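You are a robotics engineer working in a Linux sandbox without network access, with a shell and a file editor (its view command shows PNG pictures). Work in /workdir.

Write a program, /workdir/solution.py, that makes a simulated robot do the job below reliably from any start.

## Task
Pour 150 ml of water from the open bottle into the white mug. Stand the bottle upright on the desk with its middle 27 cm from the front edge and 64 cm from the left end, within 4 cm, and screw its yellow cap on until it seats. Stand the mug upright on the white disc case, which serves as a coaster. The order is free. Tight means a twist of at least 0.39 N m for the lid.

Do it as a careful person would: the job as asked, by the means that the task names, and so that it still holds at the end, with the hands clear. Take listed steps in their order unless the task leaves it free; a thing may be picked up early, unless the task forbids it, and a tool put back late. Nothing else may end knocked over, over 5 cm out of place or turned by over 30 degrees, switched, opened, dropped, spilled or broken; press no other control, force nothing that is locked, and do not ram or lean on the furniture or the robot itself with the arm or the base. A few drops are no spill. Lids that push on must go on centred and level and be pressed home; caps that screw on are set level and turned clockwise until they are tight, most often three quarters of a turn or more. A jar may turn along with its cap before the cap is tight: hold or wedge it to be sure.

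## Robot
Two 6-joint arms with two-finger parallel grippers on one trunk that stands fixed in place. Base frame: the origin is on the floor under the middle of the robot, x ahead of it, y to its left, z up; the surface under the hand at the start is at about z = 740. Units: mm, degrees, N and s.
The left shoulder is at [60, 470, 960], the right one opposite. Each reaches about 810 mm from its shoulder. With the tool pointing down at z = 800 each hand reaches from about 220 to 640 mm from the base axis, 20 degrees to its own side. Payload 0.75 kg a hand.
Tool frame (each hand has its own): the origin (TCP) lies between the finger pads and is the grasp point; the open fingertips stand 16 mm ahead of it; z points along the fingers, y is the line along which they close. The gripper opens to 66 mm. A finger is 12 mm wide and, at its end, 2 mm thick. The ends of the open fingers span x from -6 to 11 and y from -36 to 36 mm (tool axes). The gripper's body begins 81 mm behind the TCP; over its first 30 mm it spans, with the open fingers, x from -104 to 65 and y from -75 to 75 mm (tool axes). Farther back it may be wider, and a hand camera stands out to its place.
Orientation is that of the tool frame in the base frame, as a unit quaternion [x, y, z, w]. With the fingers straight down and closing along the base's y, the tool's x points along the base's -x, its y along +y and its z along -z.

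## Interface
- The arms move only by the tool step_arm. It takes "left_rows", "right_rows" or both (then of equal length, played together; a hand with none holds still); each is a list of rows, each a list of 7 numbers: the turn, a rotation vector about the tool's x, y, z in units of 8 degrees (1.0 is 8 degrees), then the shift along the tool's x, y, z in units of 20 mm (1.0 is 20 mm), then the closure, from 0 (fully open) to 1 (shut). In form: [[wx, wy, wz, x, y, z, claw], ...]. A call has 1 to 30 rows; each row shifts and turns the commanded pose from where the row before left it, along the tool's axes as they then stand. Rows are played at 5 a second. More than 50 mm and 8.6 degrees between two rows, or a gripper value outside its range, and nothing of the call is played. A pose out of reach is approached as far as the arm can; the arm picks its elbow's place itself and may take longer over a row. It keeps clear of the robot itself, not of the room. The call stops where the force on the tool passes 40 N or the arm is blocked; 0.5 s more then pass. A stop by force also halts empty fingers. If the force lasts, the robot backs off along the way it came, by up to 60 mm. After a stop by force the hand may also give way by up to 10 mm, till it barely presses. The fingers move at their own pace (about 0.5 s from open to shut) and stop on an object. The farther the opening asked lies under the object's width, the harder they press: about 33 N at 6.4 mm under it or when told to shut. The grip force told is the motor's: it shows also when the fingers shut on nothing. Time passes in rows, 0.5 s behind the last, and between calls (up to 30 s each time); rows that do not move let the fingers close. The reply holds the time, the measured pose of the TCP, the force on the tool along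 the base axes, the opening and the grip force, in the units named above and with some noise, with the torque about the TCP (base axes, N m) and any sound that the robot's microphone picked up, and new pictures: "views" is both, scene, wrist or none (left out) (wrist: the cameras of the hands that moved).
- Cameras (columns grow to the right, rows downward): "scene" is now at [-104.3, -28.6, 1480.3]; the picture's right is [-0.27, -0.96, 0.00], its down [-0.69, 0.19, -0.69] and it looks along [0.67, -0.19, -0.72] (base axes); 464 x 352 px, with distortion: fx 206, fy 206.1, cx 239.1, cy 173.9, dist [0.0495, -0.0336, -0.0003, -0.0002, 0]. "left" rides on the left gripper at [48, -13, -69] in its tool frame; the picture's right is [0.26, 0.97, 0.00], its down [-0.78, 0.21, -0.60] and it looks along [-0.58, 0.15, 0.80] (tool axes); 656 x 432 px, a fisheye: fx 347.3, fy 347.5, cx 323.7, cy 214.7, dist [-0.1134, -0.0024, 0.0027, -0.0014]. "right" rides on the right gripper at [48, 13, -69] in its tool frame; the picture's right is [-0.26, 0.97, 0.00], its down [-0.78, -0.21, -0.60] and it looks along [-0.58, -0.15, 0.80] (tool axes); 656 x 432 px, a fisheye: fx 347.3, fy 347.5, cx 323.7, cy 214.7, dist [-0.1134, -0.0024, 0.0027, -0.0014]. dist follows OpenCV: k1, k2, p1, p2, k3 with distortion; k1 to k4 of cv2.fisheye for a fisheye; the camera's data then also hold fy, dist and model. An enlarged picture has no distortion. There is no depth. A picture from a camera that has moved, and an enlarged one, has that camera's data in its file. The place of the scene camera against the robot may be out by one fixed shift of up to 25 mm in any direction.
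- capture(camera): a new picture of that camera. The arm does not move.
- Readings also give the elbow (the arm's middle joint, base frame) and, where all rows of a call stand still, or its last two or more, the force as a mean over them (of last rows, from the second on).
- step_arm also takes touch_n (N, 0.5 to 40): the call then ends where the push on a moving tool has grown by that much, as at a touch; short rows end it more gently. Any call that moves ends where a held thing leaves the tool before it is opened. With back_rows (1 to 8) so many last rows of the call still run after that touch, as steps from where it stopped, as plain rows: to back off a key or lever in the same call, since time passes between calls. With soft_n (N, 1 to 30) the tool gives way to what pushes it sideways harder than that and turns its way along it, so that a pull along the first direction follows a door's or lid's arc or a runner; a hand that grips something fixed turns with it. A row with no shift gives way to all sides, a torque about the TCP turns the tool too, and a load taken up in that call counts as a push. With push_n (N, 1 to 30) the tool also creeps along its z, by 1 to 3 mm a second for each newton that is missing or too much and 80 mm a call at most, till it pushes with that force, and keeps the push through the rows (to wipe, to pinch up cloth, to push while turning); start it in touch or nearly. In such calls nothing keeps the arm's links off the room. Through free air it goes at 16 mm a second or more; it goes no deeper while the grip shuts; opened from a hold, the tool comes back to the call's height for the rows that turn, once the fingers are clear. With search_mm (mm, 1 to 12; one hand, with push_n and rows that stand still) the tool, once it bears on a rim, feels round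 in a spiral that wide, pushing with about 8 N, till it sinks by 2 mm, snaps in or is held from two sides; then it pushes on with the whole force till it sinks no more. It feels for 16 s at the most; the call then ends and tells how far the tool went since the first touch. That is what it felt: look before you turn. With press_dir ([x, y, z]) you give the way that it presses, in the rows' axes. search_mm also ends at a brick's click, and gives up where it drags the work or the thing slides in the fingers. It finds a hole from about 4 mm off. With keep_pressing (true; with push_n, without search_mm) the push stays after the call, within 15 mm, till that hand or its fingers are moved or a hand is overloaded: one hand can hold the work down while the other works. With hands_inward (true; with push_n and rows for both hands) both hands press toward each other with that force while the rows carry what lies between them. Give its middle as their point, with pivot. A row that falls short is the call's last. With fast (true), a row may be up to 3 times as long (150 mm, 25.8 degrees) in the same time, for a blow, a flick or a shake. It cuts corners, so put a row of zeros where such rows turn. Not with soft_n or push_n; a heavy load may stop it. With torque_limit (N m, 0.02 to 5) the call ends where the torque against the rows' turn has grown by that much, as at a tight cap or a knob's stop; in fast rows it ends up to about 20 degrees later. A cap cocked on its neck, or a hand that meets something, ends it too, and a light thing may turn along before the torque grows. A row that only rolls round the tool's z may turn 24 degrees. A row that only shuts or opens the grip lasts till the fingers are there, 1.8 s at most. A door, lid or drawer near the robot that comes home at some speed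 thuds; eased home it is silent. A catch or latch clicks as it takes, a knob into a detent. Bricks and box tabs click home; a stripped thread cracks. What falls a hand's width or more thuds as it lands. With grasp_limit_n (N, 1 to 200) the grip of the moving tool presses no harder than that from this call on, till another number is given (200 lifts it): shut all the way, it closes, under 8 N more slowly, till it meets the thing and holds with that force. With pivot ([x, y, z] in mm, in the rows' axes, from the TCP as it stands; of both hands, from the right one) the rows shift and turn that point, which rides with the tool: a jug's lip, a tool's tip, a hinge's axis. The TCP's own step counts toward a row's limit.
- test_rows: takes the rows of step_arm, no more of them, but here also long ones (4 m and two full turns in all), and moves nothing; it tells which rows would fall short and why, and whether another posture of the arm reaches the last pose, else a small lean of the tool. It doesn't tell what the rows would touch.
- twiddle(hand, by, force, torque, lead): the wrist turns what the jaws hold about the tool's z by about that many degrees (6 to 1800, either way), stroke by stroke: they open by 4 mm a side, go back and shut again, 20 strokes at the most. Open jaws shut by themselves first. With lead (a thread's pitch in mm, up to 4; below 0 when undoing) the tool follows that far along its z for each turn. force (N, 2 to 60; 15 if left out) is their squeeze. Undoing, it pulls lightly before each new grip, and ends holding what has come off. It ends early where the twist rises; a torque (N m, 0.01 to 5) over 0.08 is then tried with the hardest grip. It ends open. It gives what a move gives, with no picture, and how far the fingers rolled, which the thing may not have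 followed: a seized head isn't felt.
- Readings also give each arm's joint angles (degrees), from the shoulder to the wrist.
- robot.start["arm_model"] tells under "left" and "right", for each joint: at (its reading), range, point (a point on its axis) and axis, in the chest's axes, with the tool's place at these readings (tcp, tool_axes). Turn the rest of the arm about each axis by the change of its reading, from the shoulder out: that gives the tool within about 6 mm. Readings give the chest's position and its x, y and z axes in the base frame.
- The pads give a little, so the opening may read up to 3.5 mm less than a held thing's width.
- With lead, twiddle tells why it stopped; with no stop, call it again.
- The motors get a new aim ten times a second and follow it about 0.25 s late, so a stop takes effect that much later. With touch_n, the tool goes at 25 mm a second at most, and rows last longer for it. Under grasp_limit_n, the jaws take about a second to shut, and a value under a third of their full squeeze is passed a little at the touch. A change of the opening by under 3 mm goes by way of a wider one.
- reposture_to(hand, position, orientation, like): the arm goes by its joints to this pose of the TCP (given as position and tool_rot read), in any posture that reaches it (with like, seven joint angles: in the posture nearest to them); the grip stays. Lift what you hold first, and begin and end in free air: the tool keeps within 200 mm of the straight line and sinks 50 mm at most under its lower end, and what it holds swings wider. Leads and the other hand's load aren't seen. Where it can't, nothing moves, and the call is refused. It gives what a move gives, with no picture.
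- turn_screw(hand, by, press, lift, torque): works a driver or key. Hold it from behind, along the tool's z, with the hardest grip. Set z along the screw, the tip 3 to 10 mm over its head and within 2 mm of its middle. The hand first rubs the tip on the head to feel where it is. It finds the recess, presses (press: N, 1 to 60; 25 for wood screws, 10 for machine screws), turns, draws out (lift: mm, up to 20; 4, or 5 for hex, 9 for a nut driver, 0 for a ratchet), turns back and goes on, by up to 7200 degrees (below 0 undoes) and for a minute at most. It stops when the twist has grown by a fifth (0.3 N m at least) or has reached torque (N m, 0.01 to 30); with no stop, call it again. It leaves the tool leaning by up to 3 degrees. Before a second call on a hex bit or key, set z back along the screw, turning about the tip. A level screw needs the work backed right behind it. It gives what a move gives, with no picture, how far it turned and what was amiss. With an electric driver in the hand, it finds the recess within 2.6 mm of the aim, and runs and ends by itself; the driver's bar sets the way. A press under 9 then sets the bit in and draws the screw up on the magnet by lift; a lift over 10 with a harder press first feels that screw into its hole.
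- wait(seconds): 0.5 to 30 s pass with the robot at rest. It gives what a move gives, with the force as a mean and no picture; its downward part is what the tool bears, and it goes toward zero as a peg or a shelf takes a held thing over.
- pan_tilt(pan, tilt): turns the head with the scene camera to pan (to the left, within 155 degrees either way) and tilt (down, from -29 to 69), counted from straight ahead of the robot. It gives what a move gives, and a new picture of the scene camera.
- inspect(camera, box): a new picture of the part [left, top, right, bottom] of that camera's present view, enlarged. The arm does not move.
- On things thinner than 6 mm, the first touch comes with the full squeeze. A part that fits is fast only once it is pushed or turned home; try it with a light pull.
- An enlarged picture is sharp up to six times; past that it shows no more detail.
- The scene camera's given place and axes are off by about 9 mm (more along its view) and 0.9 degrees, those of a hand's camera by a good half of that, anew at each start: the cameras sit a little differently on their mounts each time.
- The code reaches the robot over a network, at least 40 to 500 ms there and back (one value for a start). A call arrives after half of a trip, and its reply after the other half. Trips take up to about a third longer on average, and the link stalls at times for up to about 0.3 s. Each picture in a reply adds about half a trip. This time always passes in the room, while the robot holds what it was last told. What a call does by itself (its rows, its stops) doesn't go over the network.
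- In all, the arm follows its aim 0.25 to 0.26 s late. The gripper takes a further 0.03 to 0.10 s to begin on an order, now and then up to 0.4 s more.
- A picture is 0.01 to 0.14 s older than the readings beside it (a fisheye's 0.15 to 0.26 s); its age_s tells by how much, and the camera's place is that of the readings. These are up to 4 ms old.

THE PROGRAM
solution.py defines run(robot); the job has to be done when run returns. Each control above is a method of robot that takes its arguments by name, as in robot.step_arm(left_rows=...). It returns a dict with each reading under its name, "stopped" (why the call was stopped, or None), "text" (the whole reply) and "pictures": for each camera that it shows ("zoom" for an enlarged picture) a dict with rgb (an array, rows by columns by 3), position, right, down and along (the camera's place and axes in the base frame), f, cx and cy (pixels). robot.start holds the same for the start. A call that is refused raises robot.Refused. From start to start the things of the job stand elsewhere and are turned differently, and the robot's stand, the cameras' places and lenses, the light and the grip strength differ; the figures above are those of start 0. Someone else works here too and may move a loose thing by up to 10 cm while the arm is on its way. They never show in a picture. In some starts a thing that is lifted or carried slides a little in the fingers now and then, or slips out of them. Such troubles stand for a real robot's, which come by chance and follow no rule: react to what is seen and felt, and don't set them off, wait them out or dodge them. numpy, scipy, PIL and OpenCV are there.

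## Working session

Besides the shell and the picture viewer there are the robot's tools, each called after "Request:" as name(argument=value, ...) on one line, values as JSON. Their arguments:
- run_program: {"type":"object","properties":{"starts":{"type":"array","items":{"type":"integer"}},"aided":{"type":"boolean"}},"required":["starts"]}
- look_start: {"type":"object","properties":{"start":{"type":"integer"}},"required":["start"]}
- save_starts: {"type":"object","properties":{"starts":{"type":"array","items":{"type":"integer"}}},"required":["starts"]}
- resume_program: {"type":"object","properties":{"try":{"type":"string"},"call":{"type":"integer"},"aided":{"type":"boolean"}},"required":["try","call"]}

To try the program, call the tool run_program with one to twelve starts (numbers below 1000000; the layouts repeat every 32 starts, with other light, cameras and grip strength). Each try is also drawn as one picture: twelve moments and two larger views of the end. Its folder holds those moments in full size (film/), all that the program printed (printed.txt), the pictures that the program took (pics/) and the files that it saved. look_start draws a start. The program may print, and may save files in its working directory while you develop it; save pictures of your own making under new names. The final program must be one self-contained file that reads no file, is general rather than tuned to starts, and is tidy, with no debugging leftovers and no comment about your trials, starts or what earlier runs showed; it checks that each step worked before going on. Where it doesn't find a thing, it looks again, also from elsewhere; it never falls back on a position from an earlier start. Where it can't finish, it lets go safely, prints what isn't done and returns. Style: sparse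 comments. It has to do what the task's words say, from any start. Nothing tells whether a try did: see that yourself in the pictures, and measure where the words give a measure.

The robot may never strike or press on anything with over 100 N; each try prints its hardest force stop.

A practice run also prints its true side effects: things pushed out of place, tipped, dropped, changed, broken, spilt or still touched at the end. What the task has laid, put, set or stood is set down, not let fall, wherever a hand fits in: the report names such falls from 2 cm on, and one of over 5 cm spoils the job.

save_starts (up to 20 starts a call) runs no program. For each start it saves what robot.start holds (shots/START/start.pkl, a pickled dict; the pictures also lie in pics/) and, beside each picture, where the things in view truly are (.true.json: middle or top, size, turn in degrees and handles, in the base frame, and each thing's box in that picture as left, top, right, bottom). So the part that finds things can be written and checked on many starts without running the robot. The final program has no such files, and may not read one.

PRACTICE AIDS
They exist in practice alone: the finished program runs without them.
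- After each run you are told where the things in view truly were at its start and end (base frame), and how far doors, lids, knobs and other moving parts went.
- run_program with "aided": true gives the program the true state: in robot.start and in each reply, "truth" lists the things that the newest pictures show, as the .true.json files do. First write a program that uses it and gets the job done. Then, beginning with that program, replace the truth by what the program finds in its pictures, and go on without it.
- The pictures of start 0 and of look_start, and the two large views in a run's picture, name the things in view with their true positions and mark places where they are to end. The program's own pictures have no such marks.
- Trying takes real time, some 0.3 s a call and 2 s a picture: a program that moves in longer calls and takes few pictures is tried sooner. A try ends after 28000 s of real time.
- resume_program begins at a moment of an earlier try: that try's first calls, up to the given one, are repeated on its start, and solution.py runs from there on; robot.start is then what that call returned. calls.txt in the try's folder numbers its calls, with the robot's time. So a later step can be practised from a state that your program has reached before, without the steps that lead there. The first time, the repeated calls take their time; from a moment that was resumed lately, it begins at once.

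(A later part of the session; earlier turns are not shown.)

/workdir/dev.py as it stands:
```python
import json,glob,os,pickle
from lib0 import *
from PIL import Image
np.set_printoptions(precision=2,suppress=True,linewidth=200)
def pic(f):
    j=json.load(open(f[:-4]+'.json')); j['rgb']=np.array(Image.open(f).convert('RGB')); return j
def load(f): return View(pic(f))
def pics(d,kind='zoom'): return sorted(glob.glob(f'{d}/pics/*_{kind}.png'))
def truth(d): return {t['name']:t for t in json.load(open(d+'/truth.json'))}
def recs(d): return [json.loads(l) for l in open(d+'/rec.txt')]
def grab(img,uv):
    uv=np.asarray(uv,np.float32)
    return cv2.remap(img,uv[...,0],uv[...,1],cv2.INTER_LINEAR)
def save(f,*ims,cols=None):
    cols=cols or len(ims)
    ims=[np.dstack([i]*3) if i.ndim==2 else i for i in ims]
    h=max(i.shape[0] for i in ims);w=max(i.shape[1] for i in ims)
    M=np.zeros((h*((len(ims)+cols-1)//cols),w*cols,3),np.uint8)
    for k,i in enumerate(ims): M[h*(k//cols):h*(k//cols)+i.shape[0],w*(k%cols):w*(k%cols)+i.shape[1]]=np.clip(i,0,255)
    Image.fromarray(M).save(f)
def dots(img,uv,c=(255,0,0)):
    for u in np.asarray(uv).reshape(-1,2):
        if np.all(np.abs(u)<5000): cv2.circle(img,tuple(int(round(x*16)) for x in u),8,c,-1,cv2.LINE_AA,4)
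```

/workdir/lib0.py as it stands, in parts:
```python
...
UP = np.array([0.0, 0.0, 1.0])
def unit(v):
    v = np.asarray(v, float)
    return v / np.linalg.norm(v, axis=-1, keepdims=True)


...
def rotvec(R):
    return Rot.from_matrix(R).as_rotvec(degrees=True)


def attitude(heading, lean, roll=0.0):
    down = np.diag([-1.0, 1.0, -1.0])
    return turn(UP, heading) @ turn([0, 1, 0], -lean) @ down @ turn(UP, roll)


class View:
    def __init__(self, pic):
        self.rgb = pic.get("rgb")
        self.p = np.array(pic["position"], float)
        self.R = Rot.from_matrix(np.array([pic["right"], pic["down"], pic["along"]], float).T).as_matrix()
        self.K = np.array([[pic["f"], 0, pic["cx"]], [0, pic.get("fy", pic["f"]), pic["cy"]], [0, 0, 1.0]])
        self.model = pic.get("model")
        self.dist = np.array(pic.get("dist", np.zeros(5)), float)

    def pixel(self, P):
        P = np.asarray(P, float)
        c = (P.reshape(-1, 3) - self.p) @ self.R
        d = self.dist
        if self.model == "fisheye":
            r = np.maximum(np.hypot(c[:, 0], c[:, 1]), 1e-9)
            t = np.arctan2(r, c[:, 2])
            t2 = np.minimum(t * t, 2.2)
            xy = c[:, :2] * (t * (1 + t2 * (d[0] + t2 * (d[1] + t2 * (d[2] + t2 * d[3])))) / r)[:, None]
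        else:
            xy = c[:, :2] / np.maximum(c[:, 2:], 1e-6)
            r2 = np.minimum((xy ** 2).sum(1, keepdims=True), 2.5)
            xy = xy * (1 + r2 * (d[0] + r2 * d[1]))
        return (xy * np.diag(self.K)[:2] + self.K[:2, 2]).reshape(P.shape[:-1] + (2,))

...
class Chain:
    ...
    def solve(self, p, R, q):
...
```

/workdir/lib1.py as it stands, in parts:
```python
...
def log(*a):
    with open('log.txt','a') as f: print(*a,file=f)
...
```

```bash
cd /workdir
cat > vis.py <<'E'


LIGHT, GREEN, YELLOW, ANY = range(4)
FULL = np.array([0.12, 0.15, 0.25, 0.15])


def channels(rgb):
    c = np.log(rgb.astype(np.float32) + 10)
    light = c.mean(-1)
    bright = c[light >= np.percentile(light[::4, ::4], 60)][::7]
    r, g, b = np.moveaxis(c - np.median(bright, axis=0), -1, 0)
    return np.dstack([light, np.maximum(g - np.maximum(r, b), 0), np.maximum(np.minimum(r, g) - b, 0), b - r])


def sample(img, uv):
    flat = np.clip(uv, -9999, 9999).astype(np.float32).reshape(-1, 2)
    n = len(flat)
    flat = np.pad(flat, ((0, -n % 1024), (0, 0))).reshape(-1, 1024, 2)
    out = cv2.remap(img, flat, None, cv2.INTER_LINEAR, borderMode=cv2.BORDER_REPLICATE)
    return out.reshape((-1,) + img.shape[2:])[:n].reshape(uv.shape[:-1] + img.shape[2:])


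def line(a, b, inward, kind, n=12):
    a, b = np.asarray(a, float), np.asarray(b, float)
    P = a + (b - a) * np.linspace(0, 1, n)[:, None]
    return np.c_[P, np.tile(np.r_[unit(b - a), unit(inward), kind], (n, 1))]


def arc(r, z, mid, half, inward, kind, n=24):
    a = mid + np.radians(half) * (np.arange(n) + 0.5 - n / 2) * 2 / n
    out = np.c_[np.cos(a), np.sin(a), 0 * a]
    return np.c_[r * out + z * UP, np.cross(UP, out), inward[0] * out + inward[1] * UP, np.full(n, kind)]


def flanks(r, z0, z1, eye, kind, n=12):
    mid, half = facing(r, eye)
    outs = [along(np.degrees(mid) + s * half) for s in (1, -1)]
    return np.vstack([line(r * o + z0 * UP, r * o + z1 * UP, -o, kind, n) for o in outs])


def facing(r, eye):
    return np.arctan2(eye[1], eye[0]), np.degrees(np.arccos(min(r / np.hypot(*eye[:2]), 0.95)))


def along(heading):
    return np.array([np.cos(np.radians(heading)), np.sin(np.radians(heading)), 0.0])


class Pose:
    def __init__(self, p, R=np.eye(3), score=0.0):
        self.p, self.R, self.score = np.array(p, float), R, score

    def __call__(self, P):
        return np.asarray(P, float) @ self.R.T + self.p

    def local(self, P):
        return (np.asarray(P, float) - self.p) @ self.R

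    @property
    def up(self):
        return self.R[:, 2]


def outline(view, shape, pose):
    E = shape(pose.local(view.p))
    P = pose(E[:, :3])
    uv = view.pixel(P)
    t = unit(view.pixel(P + 0.1 * E[:, 3:6] @ pose.R.T) - uv + 1e-9)
    n = np.c_[t[:, 1], -t[:, 0]]
    n *= np.where(((view.pixel(P + 0.1 * E[:, 6:9] @ pose.R.T) - uv) * n).sum(1) < 0, -1, 1)[:, None]
    return P, uv, n, E[:, 9].astype(int)


def contrast(view, img, uv, n, kind, gap):
    d = sample(img, uv + gap * n) - sample(img, uv - gap * n)
    d[..., ANY] = np.abs(d[..., LIGHT]) + np.abs(d[..., ANY])
    d = np.take_along_axis(d, np.broadcast_to(kind, d.shape[:-1])[..., None], -1)[..., 0]
    return d / FULL[kind] * view.shows(uv)


def search(view, shape, pose, shifts, step):
    P, _, n, kind = outline(view, shape, pose)
    px = max(step * view.scale(P.mean(0)), 1.4)
    img = view.blurred(0.45 * px)
    score = np.concatenate([
        np.clip(contrast(view, img, view.pixel(P + part[:, None]), n, kind, 0.6 * px), -1, 1).mean(1)
        for part in np.array_split(shifts, len(shifts) // 2000 + 1)])
    return score


def fit(views, shape, pose, slack=(30, 30, 30, 6, 6, 0), reaches=(4, 3, 2, 1.2, 0.8)):
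    slack = np.maximum(np.array(slack, float), 1e-4)
    total = np.zeros(6)
    pose = Pose(pose.p, pose.R)
    for reach in reaches:
        found = [outline(v, shape, pose) for v in views]
        pivot = np.vstack([f[0] for f in found]).mean(0)
        J, e, w, tol, seen = [], [], [], [], 0
        for view, (P, uv, n, kind) in zip(views, found):
            k = view.scale(pivot)
            px = max(reach * k, 2.0)
            s = np.linspace(-px, px, 41)
            gap = max(px / 6, 1.0)
            c = contrast(view, view.blurred(0.6 * gap), uv + s[:, None, None] * n, n, kind, gap)
            best = (np.sign(c) * np.sqrt(np.abs(c)) * (1 - 0.25 * (s[:, None] / px) ** 2 * (reach > 1.5))).argmax(0)
            G = np.stack([((view.pixel(P + 0.1 * a) - uv) * n).sum(1) * 10 / k for a in np.eye(3)], 1)
            J.append(np.c_[G, np.radians(np.cross(P - pivot, G))] @ np.kron(np.eye(2), pose.R))
            e.append(s[best] / k)
            w.append(np.clip(c[best, np.arange(len(P))], 0, 1) * (best % 40 > 0))
            tol.append(np.full(len(P), max(reach / 4, 0.6 / k)))
            seen += view.shows(uv).sum()
        J, e, w, tol = np.vstack(J), np.concatenate(e), np.concatenate(w), np.concatenate(tol)
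        x = np.zeros(6)
        for widen in (4, 3, 2, 1.5, 1, 1, 1):
            W = w / (1 + ((e - J @ x) / (widen * tol)) ** 2) ** 2 / (3 * tol) ** 2
            x = np.linalg.solve(J.T * W @ J + np.diag(slack ** -2), J.T @ (W * e) - total / slack ** 2)
        total += x
        dR = Rot.from_rotvec(pose.R @ x[3:], degrees=True).as_matrix()
        score = (w * (np.abs(e - J @ x) < 2 * tol)).sum() / max(seen, 30)
        pose = Pose(pivot + dR @ (pose.p - pivot) + pose.R @ x[:3], dR @ pose.R, score)
    return pose


def grid(*spans):
    axes = [np.arange(-round(half / step), round(half / step) + 1) * step for half, step in spans]
    return np.stack(np.meshgrid(*axes), -1).reshape(-1, len(spans)).astype(float)


def sight_grid(view, p, across, step, deep, deep_step):
    z = unit(p - view.p)
    x = unit(np.cross(view.R[:, 1], z))
    return grid((across, step), (across, step), (deep, deep_step)) @ np.array([x, np.cross(z, x), z])


def finger_shape(width):
    E = []
    for s in (1, -1):
        near, far = np.array([7.5, s * width / 2, 16]), np.array([-2.5, s * width / 2, 16])
        outer = near + [0, s * 1.55, 0]
        inner_run, outer_run = np.array([-0.352, s * 0.096, -1]), np.array([0.199, s * 0.439, -1])
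        E += [line(far + inner_run, far + 20 * inner_run, [0, -s, 0], LIGHT),
              line(far + [1, 0, 0], near - [1, 0, 0], [0, -s, 0], LIGHT),
              line(outer + outer_run, outer + 20 * outer_run, [1, 0, 0.3], LIGHT)]
    return lambda eye: np.vstack(E)


LABEL_R, LABEL_LOW, LABEL_HIGH = 32.0, 63.5, 114.5
RING_R, RING_LOW, RING_HIGH = 15.5, 198.0, 202.5


def label_shape(eye):
    mid, half = facing(LABEL_R, eye)
    half -= 4
    return np.vstack([arc(LABEL_R, LABEL_LOW, mid, half, (0, 1), GREEN, 32),
                      arc(LABEL_R, LABEL_HIGH - 2.2, mid, half, (0, 1), GREEN),
                      arc(LABEL_R, LABEL_HIGH, mid, half, (0, -1), GREEN, 12),
                      flanks(LABEL_R, LABEL_LOW + 1, LABEL_HIGH - 1, eye, ANY, 16)])


def ring_shape(eye):
    mid, half = facing(RING_R, eye)
    return np.vstack([arc(RING_R, RING_LOW, mid, half - 4, (0, 1), YELLOW, 20),
                      arc(RING_R, RING_HIGH, mid, half - 4, (0, -1), YELLOW, 20),
                      flanks(RING_R, RING_LOW + 1, RING_HIGH - 1, eye, YELLOW, 4)])


def bottle_shape(eye):
    return np.vstack([label_shape(eye), ring_shape(eye)])
E
python3 - <<'E'
s=open('lib0.py').read()
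s=s.replace('''    def pixel(self, P):''','''    def blurred(self, sigma):
        sigma = round(sigma, 1)
        if sigma not in self.cache:
            if 0 not in self.cache:
                self.cache[0] = channels(self.rgb)
            self.cache[sigma] = cv2.GaussianBlur(self.cache[0], (0, 0), sigma)
        return self.cache[sigma]

    def shows(self, uv):
        return (uv > 2).all(-1) & (uv < np.array(self.rgb.shape[1::-1]) - 3).all(-1)

    def scale(self, p):
        return np.sqrt(abs(np.linalg.det(self.pixel(p + self.across(p)) - self.pixel(p))))

    def across(self, p):
        z = unit(p - self.p)
        x = unit(np.cross(self.R[:, 1], z))
        return np.array([x, np.cross(z, x)])

    def pixel(self, P):''')
s=s.replace('''np.zeros(5)), float)\n''','''np.zeros(5)), float)\n        self.cache = {}\n''')
open('lib0.py','w').write(s)
s=open('dev.py').read()
s=s.replace("from lib0 import *","exec(open('/workdir/lib0.py').read()+open('/workdir/vis.py').read())")
s+='''
def draw(v,shape,pose,im=None,c=(255,0,0)):
    if im is None: im=np.clip(v.rgb*(150/np.percentile(v.rgb,80)),0,255).astype(np.uint8)
    dots(im,outline(v,shape,pose)[1],c); return im
'''
open('dev.py','w').write(s)
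E
cat > t5.py <<'E'
from dev import *
import dev,time
from scipy.optimize import least_squares
ims=[];sets=[]
for s in (2,4,7):
    d=f'runs/006_start{s}'; z=pics(d); V=[load(f) for f in z[6:11]]
    B=np.array(truth(d)['water bottle']['centre'])-[0,0,106]
    t=time.time()
    pose=Pose(B); S=sight_grid(V[0],B+90*UP,45,2,20,10); sc=search(V[0],label_shape,pose,S,2)
    pose=Pose(B+S[sc.argmax()]); print(sc.max(),S[sc.argmax()])
    pose=fit(V[:1],label_shape,pose); pose=fit(V[:1],bottle_shape,pose); print(pose.p-B,pose.up,pose.score)
    pose=fit(V[1:],bottle_shape,pose,reaches=(3,2,1,1,.6)); print(pose.p-B,pose.up,pose.score,time.time()-t)
    sets.append((V[1:],pose))
    ims+=[draw(V[2],bottle_shape,pose),draw(V[4],bottle_shape,pose)]
    for v in V[1:]:
        P,uv,n,kind=outline(v,bottle_shape,pose);k=v.scale(P.mean(0));ss=np.linspace(-1.2*k,1.2*k,81)
        c=contrast(v,v.blurred(0.8),uv+ss[:,None,None]*n,n,kind,1.0);e=ss[c.argmax(0)]/k;ok=(c.max(0)>.5)
        print([np.median(e[a:b][ok[a:b]]).round(2).item() if ok[a:b].sum()>2 else None for a,b in [(0,32),(32,56),(56,68),(68,84),(84,100),(100,120),(120,140),(140,144),(144,148)]])
save('pics/m.png',*[i[::1,::1] for i in ims[2:]],cols=2)
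E
python3 t5.py
```

```text
0.6206718636552493 [  1.98  -5.64 -11.33]
[  7.85  -7.28 -10.72] [-0.04  0.01  1.  ] 0.5422797561287545
[  4.43  -8.43 -10.69] [-0.03  0.01  1.  ] 0.5453693619280108 0.6378605365753174
[0.05, -0.03, 1.02, 0.0, -0.63, None, None, None, None]
[-0.05, -0.19, 0.99, 0.02, -0.39, None, None, None, None]
[None, -0.09, 0.9, -0.03, None, 0.99, 0.03, -0.03, None]
[None, None, None, None, None, 1.0, -0.09, 0.0, None]
0.5507903552427889 [-22.62  20.6    0.37]
[-18.01  24.57   2.36] [-0.05 -0.03  1.  ] 0.556916757042075
[-18.15  23.6    2.62] [-0.06 -0.03  1.  ] 0.4994272021201733 0.5492331981658936
[0.01, -0.32, 1.2, -1.18, 0.03, None, None, None, None]
[-0.06, -0.06, 0.87, -1.08, -0.06, None, None, None, None]
[None, -0.12, 0.96, 0.16, None, 0.72, 0.19, None, -0.03]
[None, None, None, None, None, 0.93, -0.09, None, None]
0.5047475643084424 [16.18 12.37  1.13]
[13.84 17.71  2.94] [ 0.01 -0.07  1.  ] 0.5841089303601064
[13.49 17.18  3.42] [ 0.01 -0.06  1.  ] 0.5142245612531108 0.5212140083312988
[0.0, None, None, -0.03, -1.2, None, None, None, None]
[-0.03, -0.5, 1.2, -0.02, -1.2, None, None, None, None]
[None, -0.09, 0.97, -0.02, -1.2, 0.94, -0.03, None, None]
[None, None, None, None, None, 0.9, -0.01, None, None]
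```

View /workdir/pics/m.png

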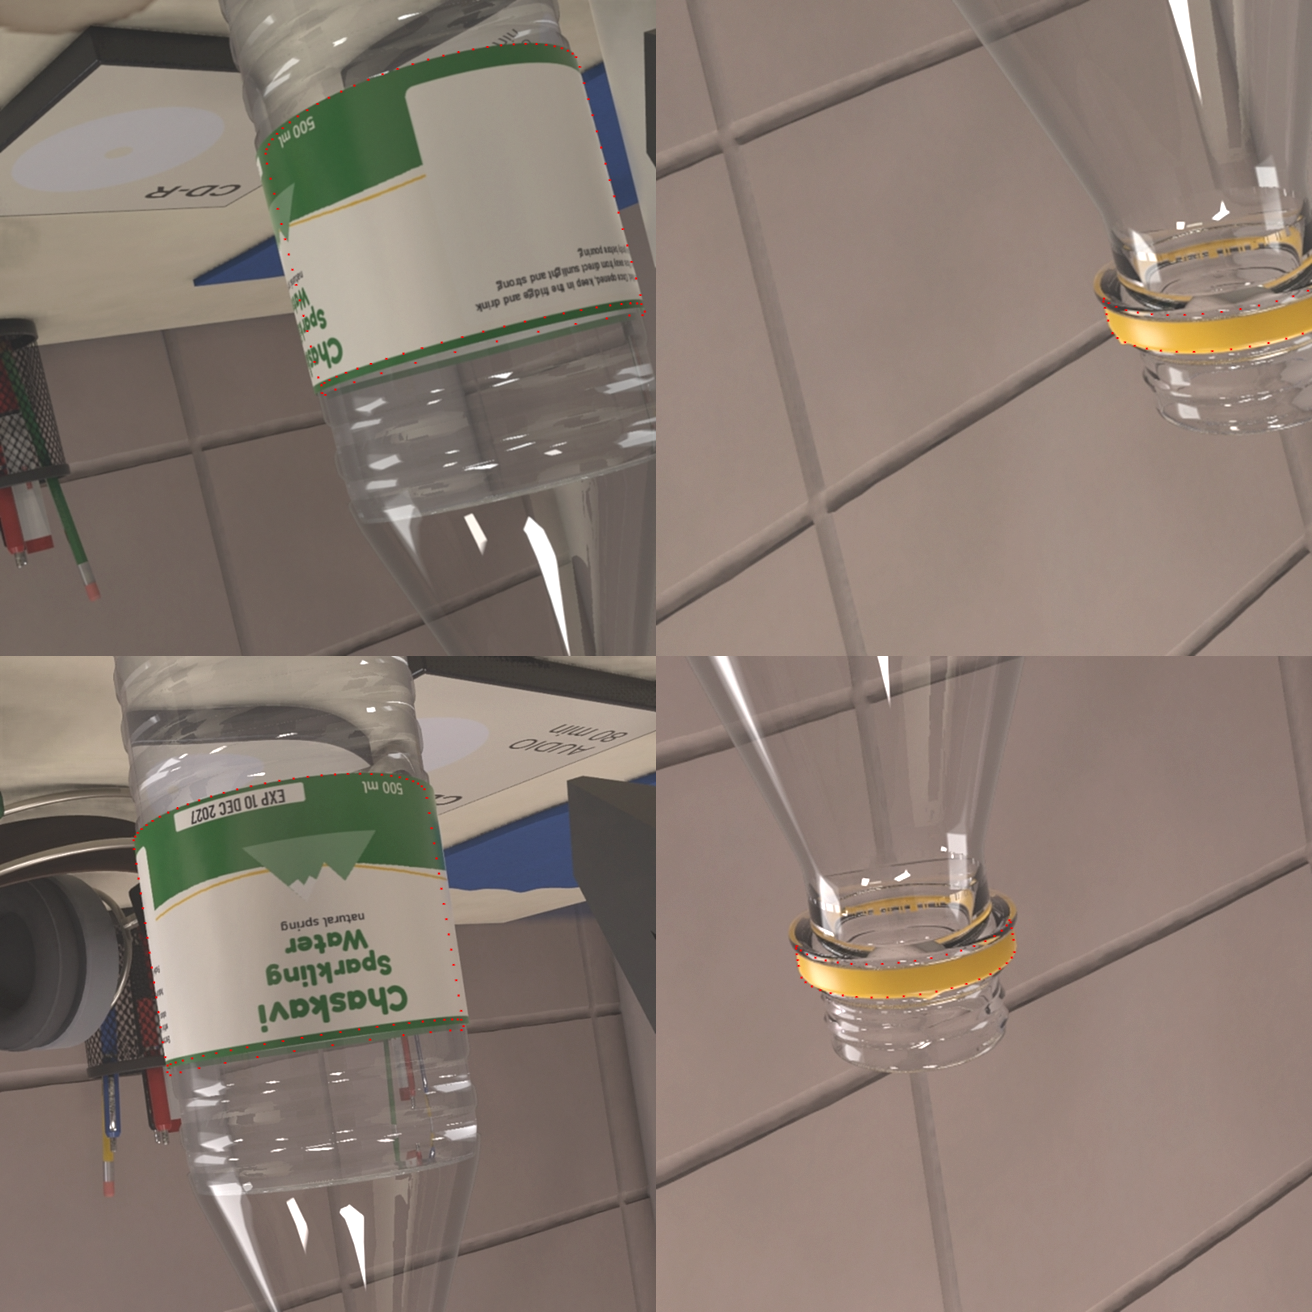

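```bash
cd /workdir; cat > t5.py <<'E'
from dev import *
import dev,time
sets=[]
for s in (2,4,7):
    d=f'runs/006_start{s}'; z=pics(d); V=[load(f) for f in z[6:11]]
    B=np.array(truth(d)['water bottle']['centre'])-[0,0,106]
    pose=Pose(B); S=sight_grid(V[0],B+90*UP,45,2,20,10); sc=search(V[0],label_shape,pose,S,2)
    pose=Pose(B+S[sc.argmax()])
    pose=fit(V[:1],label_shape,pose); pose=fit(V[:1],bottle_shape,pose)
    sets.append([V[1:],pose])
for k in (0.99,0.975,.96,0.945,.93):
    dev.LABEL_HIGH=63.5+(113.6-63.5)*k; dev.RING_LOW=63.5+(199-63.5)*k; dev.RING_HIGH=63.5+(202.5-63.5)*k; dev.RING_R=15.5*k
    print(k)
    for V,pose in sets:
        pose=fit(V,bottle_shape,pose,reaches=(5,4,3,2,1,1,.6)); E=[]
        for v in V:
            P,uv,n,kind=outline(v,bottle_shape,pose);kk=v.scale(P.mean(0));ss=np.linspace(-2*kk,2*kk,81)
            c=contrast(v,v.blurred(0.8),uv+ss[:,None,None]*n,n,kind,1.0);e=ss[c.argmax(0)]/kk;e[c.max(0)<.3]=np.nan;E.append(e)
        E=np.array(E)
        print('  ',round(pose.score,2),np.array([np.nanmedian(E[:,a:b]) for a,b in [(0,32),(32,56),(56,68),(68,84),(84,100),(100,120),(120,140),(140,144),(144,148)]]),pose.local(V[0].p))
E
python3 t5.py 2>/dev/null
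```

```text
0.99
   0.71 [ 0.05  0.    0.9  -0.05 -0.35 -0.1  -0.15 -0.45 -0.07] [-182.62 -123.73  129.17]
   0.71 [ 0.   -0.    0.87 -0.15 -0.25 -0.15 -0.05 -0.1  -0.3 ] [-124.55 -183.99  123.54]
   0.75 [ 0.   -0.08  0.95 -0.08 -0.15 -0.2  -0.05 -0.15 -0.25] [-181.22 -148.59  116.61]
0.975
   0.75 [-0.05  0.05  0.9   0.05  0.2  -0.05 -0.17 -0.47 -0.05] [-180.33 -122.34  129.14]
   0.78 [ 0.    0.05  0.85  0.3   0.05 -0.1  -0.08 -0.1  -0.35] [-123.05 -181.64  123.55]
   0.74 [-0.05  0.18  0.57  0.05  0.12 -0.1  -0.05 -0.18 -0.22] [-179.34 -147.11  119.51]
0.96
   0.63 [ 0.    0.05  0.9   0.    1.05  0.   -0.22 -0.5  -0.05] [-177.5  -120.85  127.73]
   0.42 [-0.22  0.15  0.7   0.12  0.15 -0.4  -0.83  0.07  0.78] [-124.03 -182.34  116.77]
   0.45 [ 0.    1.18 -0.35  0.   -0.03 -0.25 -1.5  -1.05  1.7 ] [-180.42 -147.97  116.34]
0.945
   0.35 [-0.6   0.15  0.9   0.15  0.35  0.18  1.75  0.1   0.15] [-180.38 -121.88  122.15]
   0.34 [-0.75  0.35  0.55  0.05  0.1   1.35  0.     nan   nan] [-124.4  -182.89  111.72]
   0.41 [ 0.    1.78 -1.02  0.05  0.1   0.7   1.7  -0.48  1.05] [-179.6  -147.37  119.21]
0.93
   0.33 [-1.2   0.35  0.5  -0.05  0.2  -0.08  1.98   nan   nan] [-182.91 -123.8   111.69]
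   0.28 [-1.35  0.5   0.38  0.45  0.    0.15  1.4    nan   nan] [-124.86 -184.2   103.92]
   0.28 [-0.95  0.35  0.3  -0.05  0.   -0.1   1.6    nan   nan] [-181.12 -149.     97.73]
```

```bash
cd /workdir; python3 - <<'E'
s=open('vis.py').read()
s=s.replace("32.0, 63.5, 114.5","32.4, 63.5, 112.4").replace("15.5, 198.0, 202.5","15.6, 198.1, 201.8").replace("LABEL_HIGH - 2.2","LABEL_HIGH - 1.3")
open('vis.py','w').write(s)
E
cat > arm.py <<'E'


class Arm:
    def __init__(self, robot, side):
        self.robot, self.side = robot, side
        self.chain = Chain(robot.start["arm_model"][side], np.array(robot.start["chest position"]))
        self.take(robot.start)
        self.aim = Pose(self.pose.p, self.pose.R)
        self.claw = 0.0
        self.lens = robot.start["pictures"][side]
        view = View(self.lens)
        self.told = self.mount = self.pose.inverse() * Pose(view.p, view.R)

    def take(self, reply):
        s = self.side
        self.reply = reply
        self.pose = Pose(reply[s + "_position"], Rot.from_quat(reply[s + "_tool_rot"]).as_matrix())
        self.q = np.array(reply[s + "_joint angles"], float)
        self.width = reply[s + "_width"]
        self.force = np.array(reply[s + "_ft_force"])
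        return reply

    def heading(self, p):
        v = np.asarray(p)[:2] - self.chain.shoulder[:2]
        return np.degrees(np.arctan2(v[1], v[0]))

    def step(self, rows, **options):
        rows = [[float(x) for x in row] for row in rows]
        for i in range(0, len(rows), 30):
            self.take(self.robot.step_arm(**{self.side + "_rows": rows[i:i + 30]}, **options))
            if self.reply["stopped"]:
                break
        return self.reply["stopped"]

    def follow(self, poses, rest=0, **options):
        rows, last = [], self.aim
        for pose in poses:
            rows.append([*(rotvec(last.R.T @ pose.R) / 8), *(last.local(pose.p) / 20), self.claw])
            last = pose
        stopped = self.step(rows + [[0] * 6 + [self.claw]] * rest, **options)
        self.aim = self.pose if stopped else last
        log(self.side, 't', self.reply['time_s'], 'aim', last.p, 'err', self.pose.p - last.p, rotvec(self.pose.R @ last.R.T), 'F', self.force, 'q', self.q, 'w', self.width, stopped)
        return stopped

    def go(self, p, R=None, speed=25, spin=6, rest=0, **options):
        a, R = self.aim, self.aim.R if R is None else R
        w, d = rotvec(R @ a.R.T), np.asarray(p, float) - a.p
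        n = int(max(1, np.ceil(np.linalg.norm(d) / speed), np.ceil(np.linalg.norm(w) / spin)))
        return self.follow([Pose(a.p + d * t, Rot.from_rotvec(w * t, degrees=True).as_matrix() @ a.R)
                            for t in np.arange(1, n + 1) / n], rest, **options)

    def grip(self, opening, **options):
        self.claw = float(np.clip(1 - opening / 66, 0, 1))
        return self.follow([], 6, **options)

    def look(self, points=None, margin=15):
        if points is None:
            pic = self.robot.capture(camera=self.side)["pictures"][self.side]
        else:
            view, eye = View(self.lens), self.pose * self.mount
            view.p, view.R = eye.p, eye.R
            pic = enlarge(self.robot, self.side, view, points, margin)
        view = View(pic)
        self.pose = Pose(view.p, view.R) * self.told.inverse()
        eye = self.pose * self.mount
        view.p, view.R = eye.p, eye.R
        keep(view, self)
        return view

    def calibrate(self):
        view = self.look(self.pose([[0, 42, 10], [0, -42, 10]]), 14)
        shape = finger_shape(self.width)
        shifts = grid((16, 1.2), (16, 1.2), (16, 2)) @ view.R.T
        found = Pose(self.pose.p + shifts[search(view, shape, self.pose, shifts, 1.2).argmax()], self.pose.R)
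        found = fit([view], shape, found, (9, 9, 9, 0.5, 0.5, 0.5), (2, 1.5, 1, 0.6, 0.4))
        mount = found.inverse() * Pose(view.p, view.R)
        log('calib', self.side, found.score, mount.p - self.told.p, rotvec(mount.R @ self.told.R.T))
        self.mount = mount
        return found.score


def enlarge(robot, camera, view, points, margin):
    points = np.asarray(points, float).reshape(-1, 3)
    uv = view.pixel((points[:, None] + margin * np.vstack([np.eye(3), -np.eye(3)])).reshape(-1, 3))
    size = np.array(view.rgb.shape[1::-1], float)
    half = np.minimum(np.maximum(np.ptp(uv, axis=0), size / 6), size) / 2
    mid = np.clip((uv.min(0) + uv.max(0)) / 2, half, size - half)
    return robot.inspect(camera=camera, box=[float(x) for x in (*(mid - half), *(mid + half))])["pictures"]["zoom"]
E
python3 - <<'E'
s=open('/workdir/vis.py').read()
s=s.replace('''    @property
    def up''','''    def __mul__(self, other):
        return Pose(self(other.p), self.R @ other.R)

    def inverse(self):
        return Pose(-self.p @ self.R, self.R.T)

    @property
    def up''')
open('/workdir/vis.py','w').write(s)
E
cat > dbg.py <<'E'


import json, pickle
np.set_printoptions(precision=1, suppress=True, linewidth=250)
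_n = [0]
def log(*a):
    with open('log.txt', 'a') as f:
        print(*[round(x, 2) if isinstance(x, float) else x for x in a], file=f)
def keep(view, arm=None):
    _n[0] += 1
    view.n = _n[0]
    with open('v%03d.pkl' % _n[0], 'wb') as f:
        pickle.dump(dict(png=cv2.imencode('.png', view.rgb)[1], p=view.p, R=view.R, K=view.K, model=view.model, dist=view.dist, side=arm and arm.side, tool=arm and (arm.pose.p, arm.pose.R, arm.width)), f)
    log('  view', _n[0], arm and arm.side)
def true(r):
    return {t['name']: np.array(t['centre']) for t in r['truth'] if 'centre' in t}
E
cat >> dev.py <<'E'
def kept(d,n):
    k=pickle.load(open(f'{d}/v{n:03d}.pkl','rb'))
    v=View(dict(position=k['p'],right=k['R'][:,0],down=k['R'][:,1],along=k['R'][:,2],f=k['K'][0,0],fy=k['K'][1,1],cx=k['K'][0,2],cy=k['K'][1,2],model=k['model'],dist=k['dist'],rgb=cv2.imdecode(k['png'],1)))
    v.side=k['side']
    if k['tool']: v.tool=Pose(*k['tool'][:2]); v.width=k['tool'][2]
    return v
E
cat > e.py <<'E'
def see_bottle(arm,guess,wide):
    v=arm.look(guess([[0,0,60],[0,0,205]]),35+wide)
    pose=guess
    if wide:
        S=sight_grid(v,guess([0,0,90]),wide,2,wide*.6,10); sc=search(v,label_shape,pose,S,2)
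        pose=fit([v],label_shape,Pose(pose.p+S[sc.argmax()],pose.R))
    pose=fit([v],bottle_shape,pose,reaches=(5,4,3,2,1.2,.8))
    log('bottle',pose.p,pose.up*57.3,pose.score,'in tool',arm.pose.local(pose([0,0,pose.local(arm.pose.p)[2]])),pose.local(arm.pose.p)[2])
    return pose
def run(robot):
    A=Arm(robot,'right'); L=Arm(robot,'left')
    T=true(robot.start); B=Pose(T['water bottle']-106*UP)
    L.go([*L.aim.p[:2],1080]); L.go([300,400,1080],attitude(-30,0))
    A.go([*A.aim.p[:2],1080]); A.go([300,-400,1080],attitude(45,0)); A.go([280,-400,840],attitude(80,0),rest=12)
    A.calibrate()
    h=A.heading(B.p)
    A.go([280,-400,1000],attitude(45,0))
    A.go(B.p-100*along(h)+290*UP,attitude(h,0))
    A.go(B.p-100*along(h)+250*UP,attitude(h,80))
    A.go(B.p-95*along(h)+115*UP,rest=12)
    B=see_bottle(A,B,40)
    def at(back,z,lean=80):
        tilt=Rot.align_vectors([B.up],[UP])[0].as_matrix()
        R=tilt@attitude(h,lean)
        return B.p+tilt@(z*UP-back*along(h))-2.5*R[:,0],R
    A.go(*at(60,110),speed=10,rest=15); B=see_bottle(A,B,6)
    A.go(*at(60,165),speed=10); A.go(*at(0,165),speed=6,rest=15); A.look()
    for z in (165,135,125,95):
        A.go(*at(0,z),speed=4,rest=15)
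        if z<140: see_bottle(A,B,0)
        A.grip(0,grasp_limit_n=5); A.follow([],10); log(z,A.width,A.reply['right_finger_force'],true(A.reply)['water bottle']); 
        if z in(125,95): A.grip(0,grasp_limit_n=200);log(z,A.width,A.reply['right_finger_force']); A.look(); robot.capture(camera='scene')
        A.grip(66)
    A.go(*at(-12,95),speed=3,rest=10); A.grip(0,grasp_limit_n=5);A.follow([],10);log(A.width); A.grip(0,grasp_limit_n=200);log(A.width); A.look()
    print(A.reply['text'])
    A.grip(66)
E
cat > mk.sh <<'E'
cat lib0.py vis.py dbg.py arm.py $1 > solution.py; python3 -m py_compile solution.py; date
E
sh mk.sh e.py
```

```text
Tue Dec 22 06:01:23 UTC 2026
```

Request:
run_program(starts=[2,4], aided=true)

```text
start 2: the program ran to its end; ended at 126 s after 47 calls; force stops 0; side effects: none; picture: runs/008_start2/film.png
truly, at the start (base frame, mm): water bottle middle [468.0, -143.0, 846.0], turned 125.0 degrees; mug middle [366.0, 63.0, 787.0], turned 162.0 degrees; left desk end top [465.0, -105.0, 740.0], turned -90.0 degrees; sealed white disc case middle [540.0, 0.0, 745.0], turned -90.0 degrees; lid middle [310.0, -200.0, 746.0], turned -90.0 degrees
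truly, at the end (base frame, mm): water bottle middle [469.0, -143.0, 846.0], turned 126.0 degrees; mug middle [366.0, 63.0, 787.0], turned 162.0 degrees; left desk end top [465.0, -105.0, 740.0], turned -90.0 degrees; sealed white disc case middle [540.0, 0.0, 745.0], turned -90.0 degrees; sponge middle [588.0, -210.0, 756.0]; lid middle [310.0, -200.0, 746.0], turned -90.0 degrees; grey headphones middle [699.0, -91.0, 783.0], turned -102.0 degrees; snack bar middle [715.0, -222.0, 750.0], turned -6.0 degrees; black headphones middle [684.0, -350.0, 783.0], turned -90.0 degrees; keyboard middle [465.0, -450.0, 753.0], turned -88.0 degrees; passive speaker middle [855.0, -230.0, 804.0], turned -90.0 degrees; pen middle [836.0, 55.0, 815.0], turned 29.0 degrees; pencil middle [833.0, 86.0, 829.0], turned -29.0 degrees; pen middle [859.0, 42.0, 815.0], turned 91.0 degrees; pen pot middle [861.0, 70.0, 789.0], turned -90.0 degrees; spare appliance plug middle [845.0, -372.0, 750.0], turned 25.0 degrees
time_s: 121.9
left_position: [298.6, 402.0, 1080.5]
left_tool_rot: [0.257, 0.966, -0.008, 0.002]
left_ft_force: [1.3, 0.6, 0.4]
left_mean force: [1.04, -0.45, -0.17]
left_ft_torque: [0.02, 0.03, -0.01]
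left_width: 66.3
left_finger_force: 0.1
left_joint angles: [15.2, -21.0, 0.0, 107.4, 0.9, 93.5, -14.5]
left_elbow: [8.1, 486.2, 1259.3]
right_position: [483.2, -139.8, 838.0]
right_tool_rot: [-0.258, 0.725, 0.206, 0.604]
right_ft_force: [-3.3, -4.4, 3.2]
right_mean force: [-4.49, -3.92, 4.29]
right_ft_torque: [0.16, -0.15, 0.07]
right_width: 55.6
right_finger_force: 23.8
right_joint angles: [37.7, 39.0, 0.0, 120.4, -0.8, -58.6, -0.5]
right_elbow: [246.2, -327.7, 1156.9]
right joints allow a turn about the tool's z of: [170.0, -170.0]
chest position: [-0.1, 0.0, 960.0]
chest axes: [[1.0, 0.0, 0.0001], [0.0, 1.0, 0.0], [-0.0001, 0.0, 1.0]]
head pan, tilt: [-22.1, 46.0]

start 4: the program ran to its end; ended at 111 s after 47 calls; force stops 0; side effects: none; picture: runs/008_start4/film.png
truly, at the start (base frame, mm): water bottle middle [391.0, -63.0, 846.0], turned 32.0 degrees; mug middle [376.0, 63.0, 787.0], turned -109.0 degrees; left desk end top [465.0, -105.0, 740.0], turned -90.0 degrees; sealed white disc case middle [540.0, 0.0, 745.0], turned -90.0 degrees; lid middle [310.0, -200.0, 746.0], turned -90.0 degrees; sponge middle [588.0, -210.0, 756.0]; keyboard middle [465.0, -450.0, 753.0], turned -88.0 degrees
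truly, at the end (base frame, mm): water bottle middle [390.0, -61.0, 846.0], turned 33.0 degrees; mug middle [376.0, 63.0, 787.0], turned -109.0 degrees; left desk end top [465.0, -105.0, 740.0], turned -90.0 degrees; sealed white disc case middle [540.0, 0.0, 745.0], turned -90.0 degrees; lid middle [310.0, -200.0, 746.0], turned -90.0 degrees; sponge middle [588.0, -210.0, 756.0]; grey headphones middle [699.0, -91.0, 783.0], turned -102.0 degrees; snack bar middle [715.0, -222.0, 750.0], turned -6.0 degrees; keyboard middle [465.0, -450.0, 753.0], turned -88.0 degrees; black headphones middle [684.0, -350.0, 783.0], turned -90.0 degrees; microfibre cloth middle [601.0, 329.0, 743.0], its own corners [[424.0, 487.0, 743.0], [445.0, 164.0, 744.0], [767.0, 178.0, 743.0], [747.0, 500.0, 745.0]], 100% lying open; pen middle [836.0, 55.0, 815.0], turned 29.0 degrees
time_s: 107.8
left_position: [299.1, 399.1, 1079.4]
left_tool_rot: [0.258, 0.966, -0.007, 0.0]
left_ft_force: [-0.7, 0.6, 0.0]
left_mean force: [0.4, -0.36, -0.05]
left_ft_torque: [0.03, -0.02, 0.01]
left_width: 65.8
left_finger_force: 0.0
left_joint angles: [15.9, -20.7, 0.0, 107.4, 0.8, 93.3, -14.1]
left_elbow: [12.5, 484.6, 1260.3]
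right_position: [381.1, -36.2, 847.2]
right_tool_rot: [-0.331, 0.679, 0.272, 0.597]
right_ft_force: [-2.7, -4.6, 4.9]
right_mean force: [-3.03, -4.8, 4.72]
right_ft_torque: [-0.11, -0.01, 0.16]
right_width: 54.6
right_finger_force: 32.0
right_joint angles: [55.2, 39.0, 0.0, 120.1, 5.4, -61.0, -3.5]
right_elbow: [194.7, -277.0, 1155.3]
right joints allow a turn about the tool's z of: [170.0, -170.0]
chest position: [0.0, 0.1, 959.9]
chest axes: [[1.0, 0.0, 0.0], [0.0, 1.0, 0.0], [0.0, 0.0, 1.0]]
head pan, tilt: [-22.8, 47.3]
```

```bash
cd /workdir; for s in 2 4; do grep -v view runs/008_start$s/log.txt | grep -v '^right t\|^left t'; done; grep 'right t' runs/008_start4/log.txt | sed -n '7,14p' | cut -c1-130
```

```text
calib right 0.93 [-9.9  0.3 -0.7] [-0.2 -0.   0.6]
bottle [ 473.3 -152.7  738.2] [ 0.   1.4 57.3] 0.78 in tool [-15.1  -8.7  95.2] 120.92
bottle [ 472.9 -151.7  738.7] [ 0.   1.3 57.3] 0.77 in tool [-9.9 -0.1 59. ] 117.34
165 41.6 6.6 [ 469. -143.  847.]
bottle [ 471.6 -150.8  739.4] [ 0.4  1.1 57.3] 0.72 in tool [ 0.   0.2 -0.2] 139.01
135 60.0 6.1 [ 468. -143.  847.]
bottle [ 471.3 -150.6  739.2] [ 0.4  1.2 57.3] 0.71 in tool [ 0.   0.1 -0. ] 129.15
125 60.7 6.3 [ 468. -143.  847.]
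125 58.7 24.3
bottle [ 471.6 -150.1  739.1] [ 0.5  1.2 57.3] 0.62 in tool [-0.   0.7  0.1] 98.59
95 60.4 6.0 [ 469. -143.  847.]
95 58.4 24.4
57.9
55.6
calib right 0.95 [-6.6 -5.   0.6] [-0.1 -0.1  0.3]
bottle [373.2 -45.  747. ] [-2.3 -0.5 57.3] 0.76 in tool [-18.3  28.7  91.1] 114.39
bottle [374.8 -45.8 747. ] [-2.2 -0.3 57.3] 0.74 in tool [-10.1   0.5  59.2] 117.33
165 42.1 7.1 [389. -61. 847.]
bottle [381.  -48.7 745.1] [-2.9  0.1 57.2] 0.74 in tool [ 0.1 -2.2 -0.6] 143.89
135 60.2 6.8 [390. -62. 847.]
bottle [379.3 -48.5 745.1] [-2.5  0.1 57.2] 0.66 in tool [ 0.1 -2.  -0.4] 132.1
125 61.6 3.2 [390. -62. 847.]
125 58.7 31.8
bottle [377.1 -48.1 744.7] [-2.4 -0.1 57.2] 0.66 in tool [ 0.5 -1.7 -2.7] 101.93
95 61.1 3.5 [390. -62. 847.]
95 58.8 32.2
57.2
54.6
right t 26.8 aim [ 331.1 -136.7  855. ] err [1.2 1.2 4.9] [ 0.3  0.1 -0.2] F [-1.2 -3.4  8.8] q [ 51.   29.5   0.  143.8   0.3 -73
right t 32.1 aim [331.1 -92.3 857.5] err [ 1.8 -0.2  5.7] [ 0.2  0.  -0.2] F [-1.9 -5.1  7.3] q [ 56.9  31.5   0.  136.7   6.9 -70
right t 34.6 aim [330.9 -92.9 912.7] err [ 1.   0.1 -6.7] [-0.5  0.4 -0.3] F [  5.9   6.1 -13.3] q [ 57.1  21.    0.  138.4   7.8 
right t 40.5 aim [368.7 -46.4 914.4] err [-0.2 -0.4  4.7] [ 0.5  0.  -0.4] F [-6.6 -7.1  4.8] q [ 56.1  24.6   0.  125.9   7.2 -52
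right t 44.9 aim [368.7 -46.4 914.4] err [ 0.3 -0.1  4.6] [ 0.4 -0.  -0.4] F [-4.8 -5.6  3.9] q [ 56.1  24.7   0.  125.8   7.2 -52
right t 48.4 aim [368.7 -46.4 914.4] err [ 1.  -0.4  3.8] [ 0.1 -0.2 -0.1] F [-2.  -3.9  0.5] q [ 55.8  24.7   0.  125.8   6.5 -52
right t 51.1 aim [368.7 -46.4 914.4] err [ 1.1 -0.3  3.8] [ 0.1 -0.2 -0.1] F [-0.9 -3.5  1.8] q [ 55.8  24.7   0.  125.7   6.5 -52
right t 53.3 aim [368.7 -46.4 914.4] err [ 1.1 -0.2  3.7] [ 0.1 -0.2 -0.1] F [-1.2 -1.8  4.7] q [ 55.8  24.7   0.  125.7   6.5 -52
```

```bash
cd /workdir
cat >> vis.py <<'E'


MUG_R, MUG_H, MUG_WALL = 39.0, 95.0, 4.0
CASE = np.array([125.0, 142.0, 10.0])


def tube_side(C, T, radius, eye, toward, kind):
    n = unit(np.cross(T, C - eye))
    n *= np.sign((n * toward).sum(1))[:, None]
    return np.c_[C + radius * n, T, -n, np.full(len(C), kind)]


def rim_shape(eye):
    E = arc(MUG_R - MUG_WALL / 2, MUG_H - MUG_WALL / 2, 0, 180, (1, 0), LIGHT, 48)
    C, T, out = E[:, :3], E[:, 3:6], E[:, 6:9]
    return np.vstack([tube_side(C, T, MUG_WALL / 2, eye, -out, LIGHT), tube_side(C, T, MUG_WALL / 2, eye, out, ANY)])


def mug_shape(eye):
    return np.vstack([rim_shape(eye), flanks(MUG_R, 8, MUG_H - 6, eye, ANY, 12)])


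def case_shape(eye):
    E = []
    for a, b in ((0, 1), (1, 0)):
        for s in (1, -1):
            out, run = s * np.eye(3)[a], np.eye(3)[b] * (CASE[b] / 2 - 3)
            mid = out * (CASE[a] / 2 - 0.5) + CASE[2] * UP
            E.append(line(mid - out * 0.7 - run, mid - out * 0.7 + run, -out, LIGHT, 16))
            if eye @ out > CASE[a] / 2:
                mid = mid - CASE[2] * UP
            E.append(line(mid + out * 0.5 - run, mid + out * 0.5 + run, out, LIGHT, 16))
    return np.vstack(E)


CAP_R, CAP_H = 16.0, 13.0


def cap_shape(eye):
    mid, half = facing(CAP_R, eye)
    return np.vstack([arc(CAP_R - 0.7, CAP_H - 0.4, mid + np.pi, 175 - half, (-1, 0), YELLOW),
                      arc(CAP_R, 0.3, mid, half - 5, (-1, 0), YELLOW),
                      flanks(CAP_R, 1, CAP_H - 2, eye, YELLOW, 4)])
E
cat > t6.py <<'E'
from dev import *
import time
ims=[]
def best(v,shape,S,step,R=np.eye(3)):
    p0=np.array([450,-50,740.]);sc=search(v,shape,Pose(p0,R),S,step);i=sc.argmax()
    far=np.linalg.norm(S-S[i],axis=1)>40
    return Pose(p0+S[i],R),sc[i],sc[far].max()
for s in [0,1,3,6,7,9,13,21]:
    d=f'runs/005_start{s}'; z=pics(d); V=[load(f) for f in z];T=truth(d);t=time.time()
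    S=np.c_[grid((240,2.5),(300,2.5))];S=np.c_[S,0*S[:,0]]
    im=None;o=f'{s}: '
    for name,shape,nm,k in (('cap',cap_shape,'lid',0),('rim',rim_shape,'mug',2),('case',case_shape,'sealed white disc case',3),('bot',bottle_shape,'water bottle',1)):
        p,a,b=best(V[0],shape,S,2.5)
        c=np.array(T[nm]['centre'])
        if nm=='mug': c=c-19*along(T[nm]['yaw'])
        f=fit([V[k]],mug_shape if nm=='mug' else shape,p,(10,10,20,.5,.5,3 if name=='case' else 0))
        o+=f'{name} {a:.2f}/{b:.2f} {(p.p-c)[:2].round()} f{f.score:.2f} {(f.p-[*c[:2],740]).round()}| '
        if s==1: ims.append(cv2.resize(draw(V[k],shape,f),None,fx=1.5,fy=1.5))
        if s==1 and nm=='mug':
            X,Z=np.meshgrid(np.arange(-50,90,.25),np.arange(110,-10,-.25))
            im=grab(V[k].rgb,V[k].pixel(f(X[...,None]*along(88)+Z[...,None]*UP)))*2.0
            im[::40,::4]=(255,0,0);im[::4,::40]=(255,0,0);ims.append(im)
    print(o,round(time.time()-t,1))
v=load('runs/003_start0/pics/005_zoom.png');p=Pose([417,64,740]);S=sight_grid(v,p.p,40,2,20,10);p.p+=S[search(v,rim_shape,p,S,2).argmax()]
p=fit([v],mug_shape,p);print(p.p,p.up,p.score);ims.append(draw(v,mug_shape,p)[60:590])
save('pics/m.png',*ims[1:],cols=3)
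E
python3 t6.py
```

```text
0: cap 0.93/0.56 [  2. -28.] f0.66 [  4. -27.  -6.]| rim 0.90/0.62 [ -4. -27.] f0.56 [ -4. -27.   1.]| case 0.35/0.30 [  0. -28.] f0.79 [  8. -28. -11.]| bot 0.37/0.25 [ -3. -24.] f0.62 [  5. -27.  -7.]|  4.4
1: cap 0.88/0.23 [ 12. -12.] f0.88 [ 14. -13.  -6.]| rim 0.91/0.65 [ 11. -10.] f0.49 [ 16. -11.  -5.]| case 0.30/0.25 [ 10. -10.] f0.50 [ 13. -11.  -3.]| bot 0.41/0.22 [ 10. -11.] f0.59 [  9. -11.   0.]|  5.1
3: cap 0.78/0.23 [-5. -8.] f0.54 [-5. -8. -2.]| rim 0.87/0.65 [-2. -9.] f0.49 [ 2. -8. -5.]| case 0.41/0.22 [-2. -8.] f0.80 [-3. -8. -0.]| bot 0.32/0.25 [-6. -8.] f0.58 [-6. -9.  1.]|  4.1
6: cap 0.88/0.29 [20. 18.] f0.61 [20. 17. -4.]| rim 0.85/0.64 [27. 20.] f0.45 [28. 21. -1.]| case 0.33/0.28 [ -65. -288.] f0.00 [ -65. -288.    0.]| bot 0.30/0.21 [24. 18.] f0.56 [16. 17.  8.]|  3.3
7: cap 0.84/0.34 [  2. -15.] f0.55 [  3. -14.  -3.]| rim 0.90/0.62 [  1. -13.] f0.50 [  4. -13.  -4.]| case 0.36/0.25 [  2. -10.] f0.82 [  3. -11.  -2.]| bot 0.36/0.21 [  1. -12.] f0.54 [  3. -13.  -1.]|  5.3
9: cap 0.95/0.60 [ 10. -25.] f0.94 [ 14. -27.  -6.]| rim 0.86/0.63 [  9. -18.] f0.47 [  9. -21.   3.]| case 0.27/0.27 [ 15. -20.] f0.62 [  8. -22.   5.]| bot 0.39/0.21 [ 11. -21.] f0.64 [  6. -21.   4.]|  4.6
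13: cap 0.93/0.22 [ 25. -15.] f0.78 [ 26. -16.  -5.]| rim 0.78/0.68 [30. -7.] f0.51 [22. -8.  9.]| case 0.40/0.26 [ -58. -322.] f0.00 [ -58. -322.    0.]| bot 0.32/0.20 [ 32. -11.] f0.52 [ 20. -11.  11.]|  4.2
21: cap 0.92/0.23 [  8. -22.] f0.96 [ 10. -24.  -5.]| rim 0.80/0.62 [  6. -15.] f0.55 [  1. -16.   6.]| case 0.26/0.22 [-25. 225.] f0.41 [-26. 225.  -3.]| bot 0.41/0.21 [ 10. -18.] f0.51 [  2. -18.   8.]|  4.9
[435.39  67.49 750.52] [-0.1  -0.03  0.99] 0.5248463194817304
```

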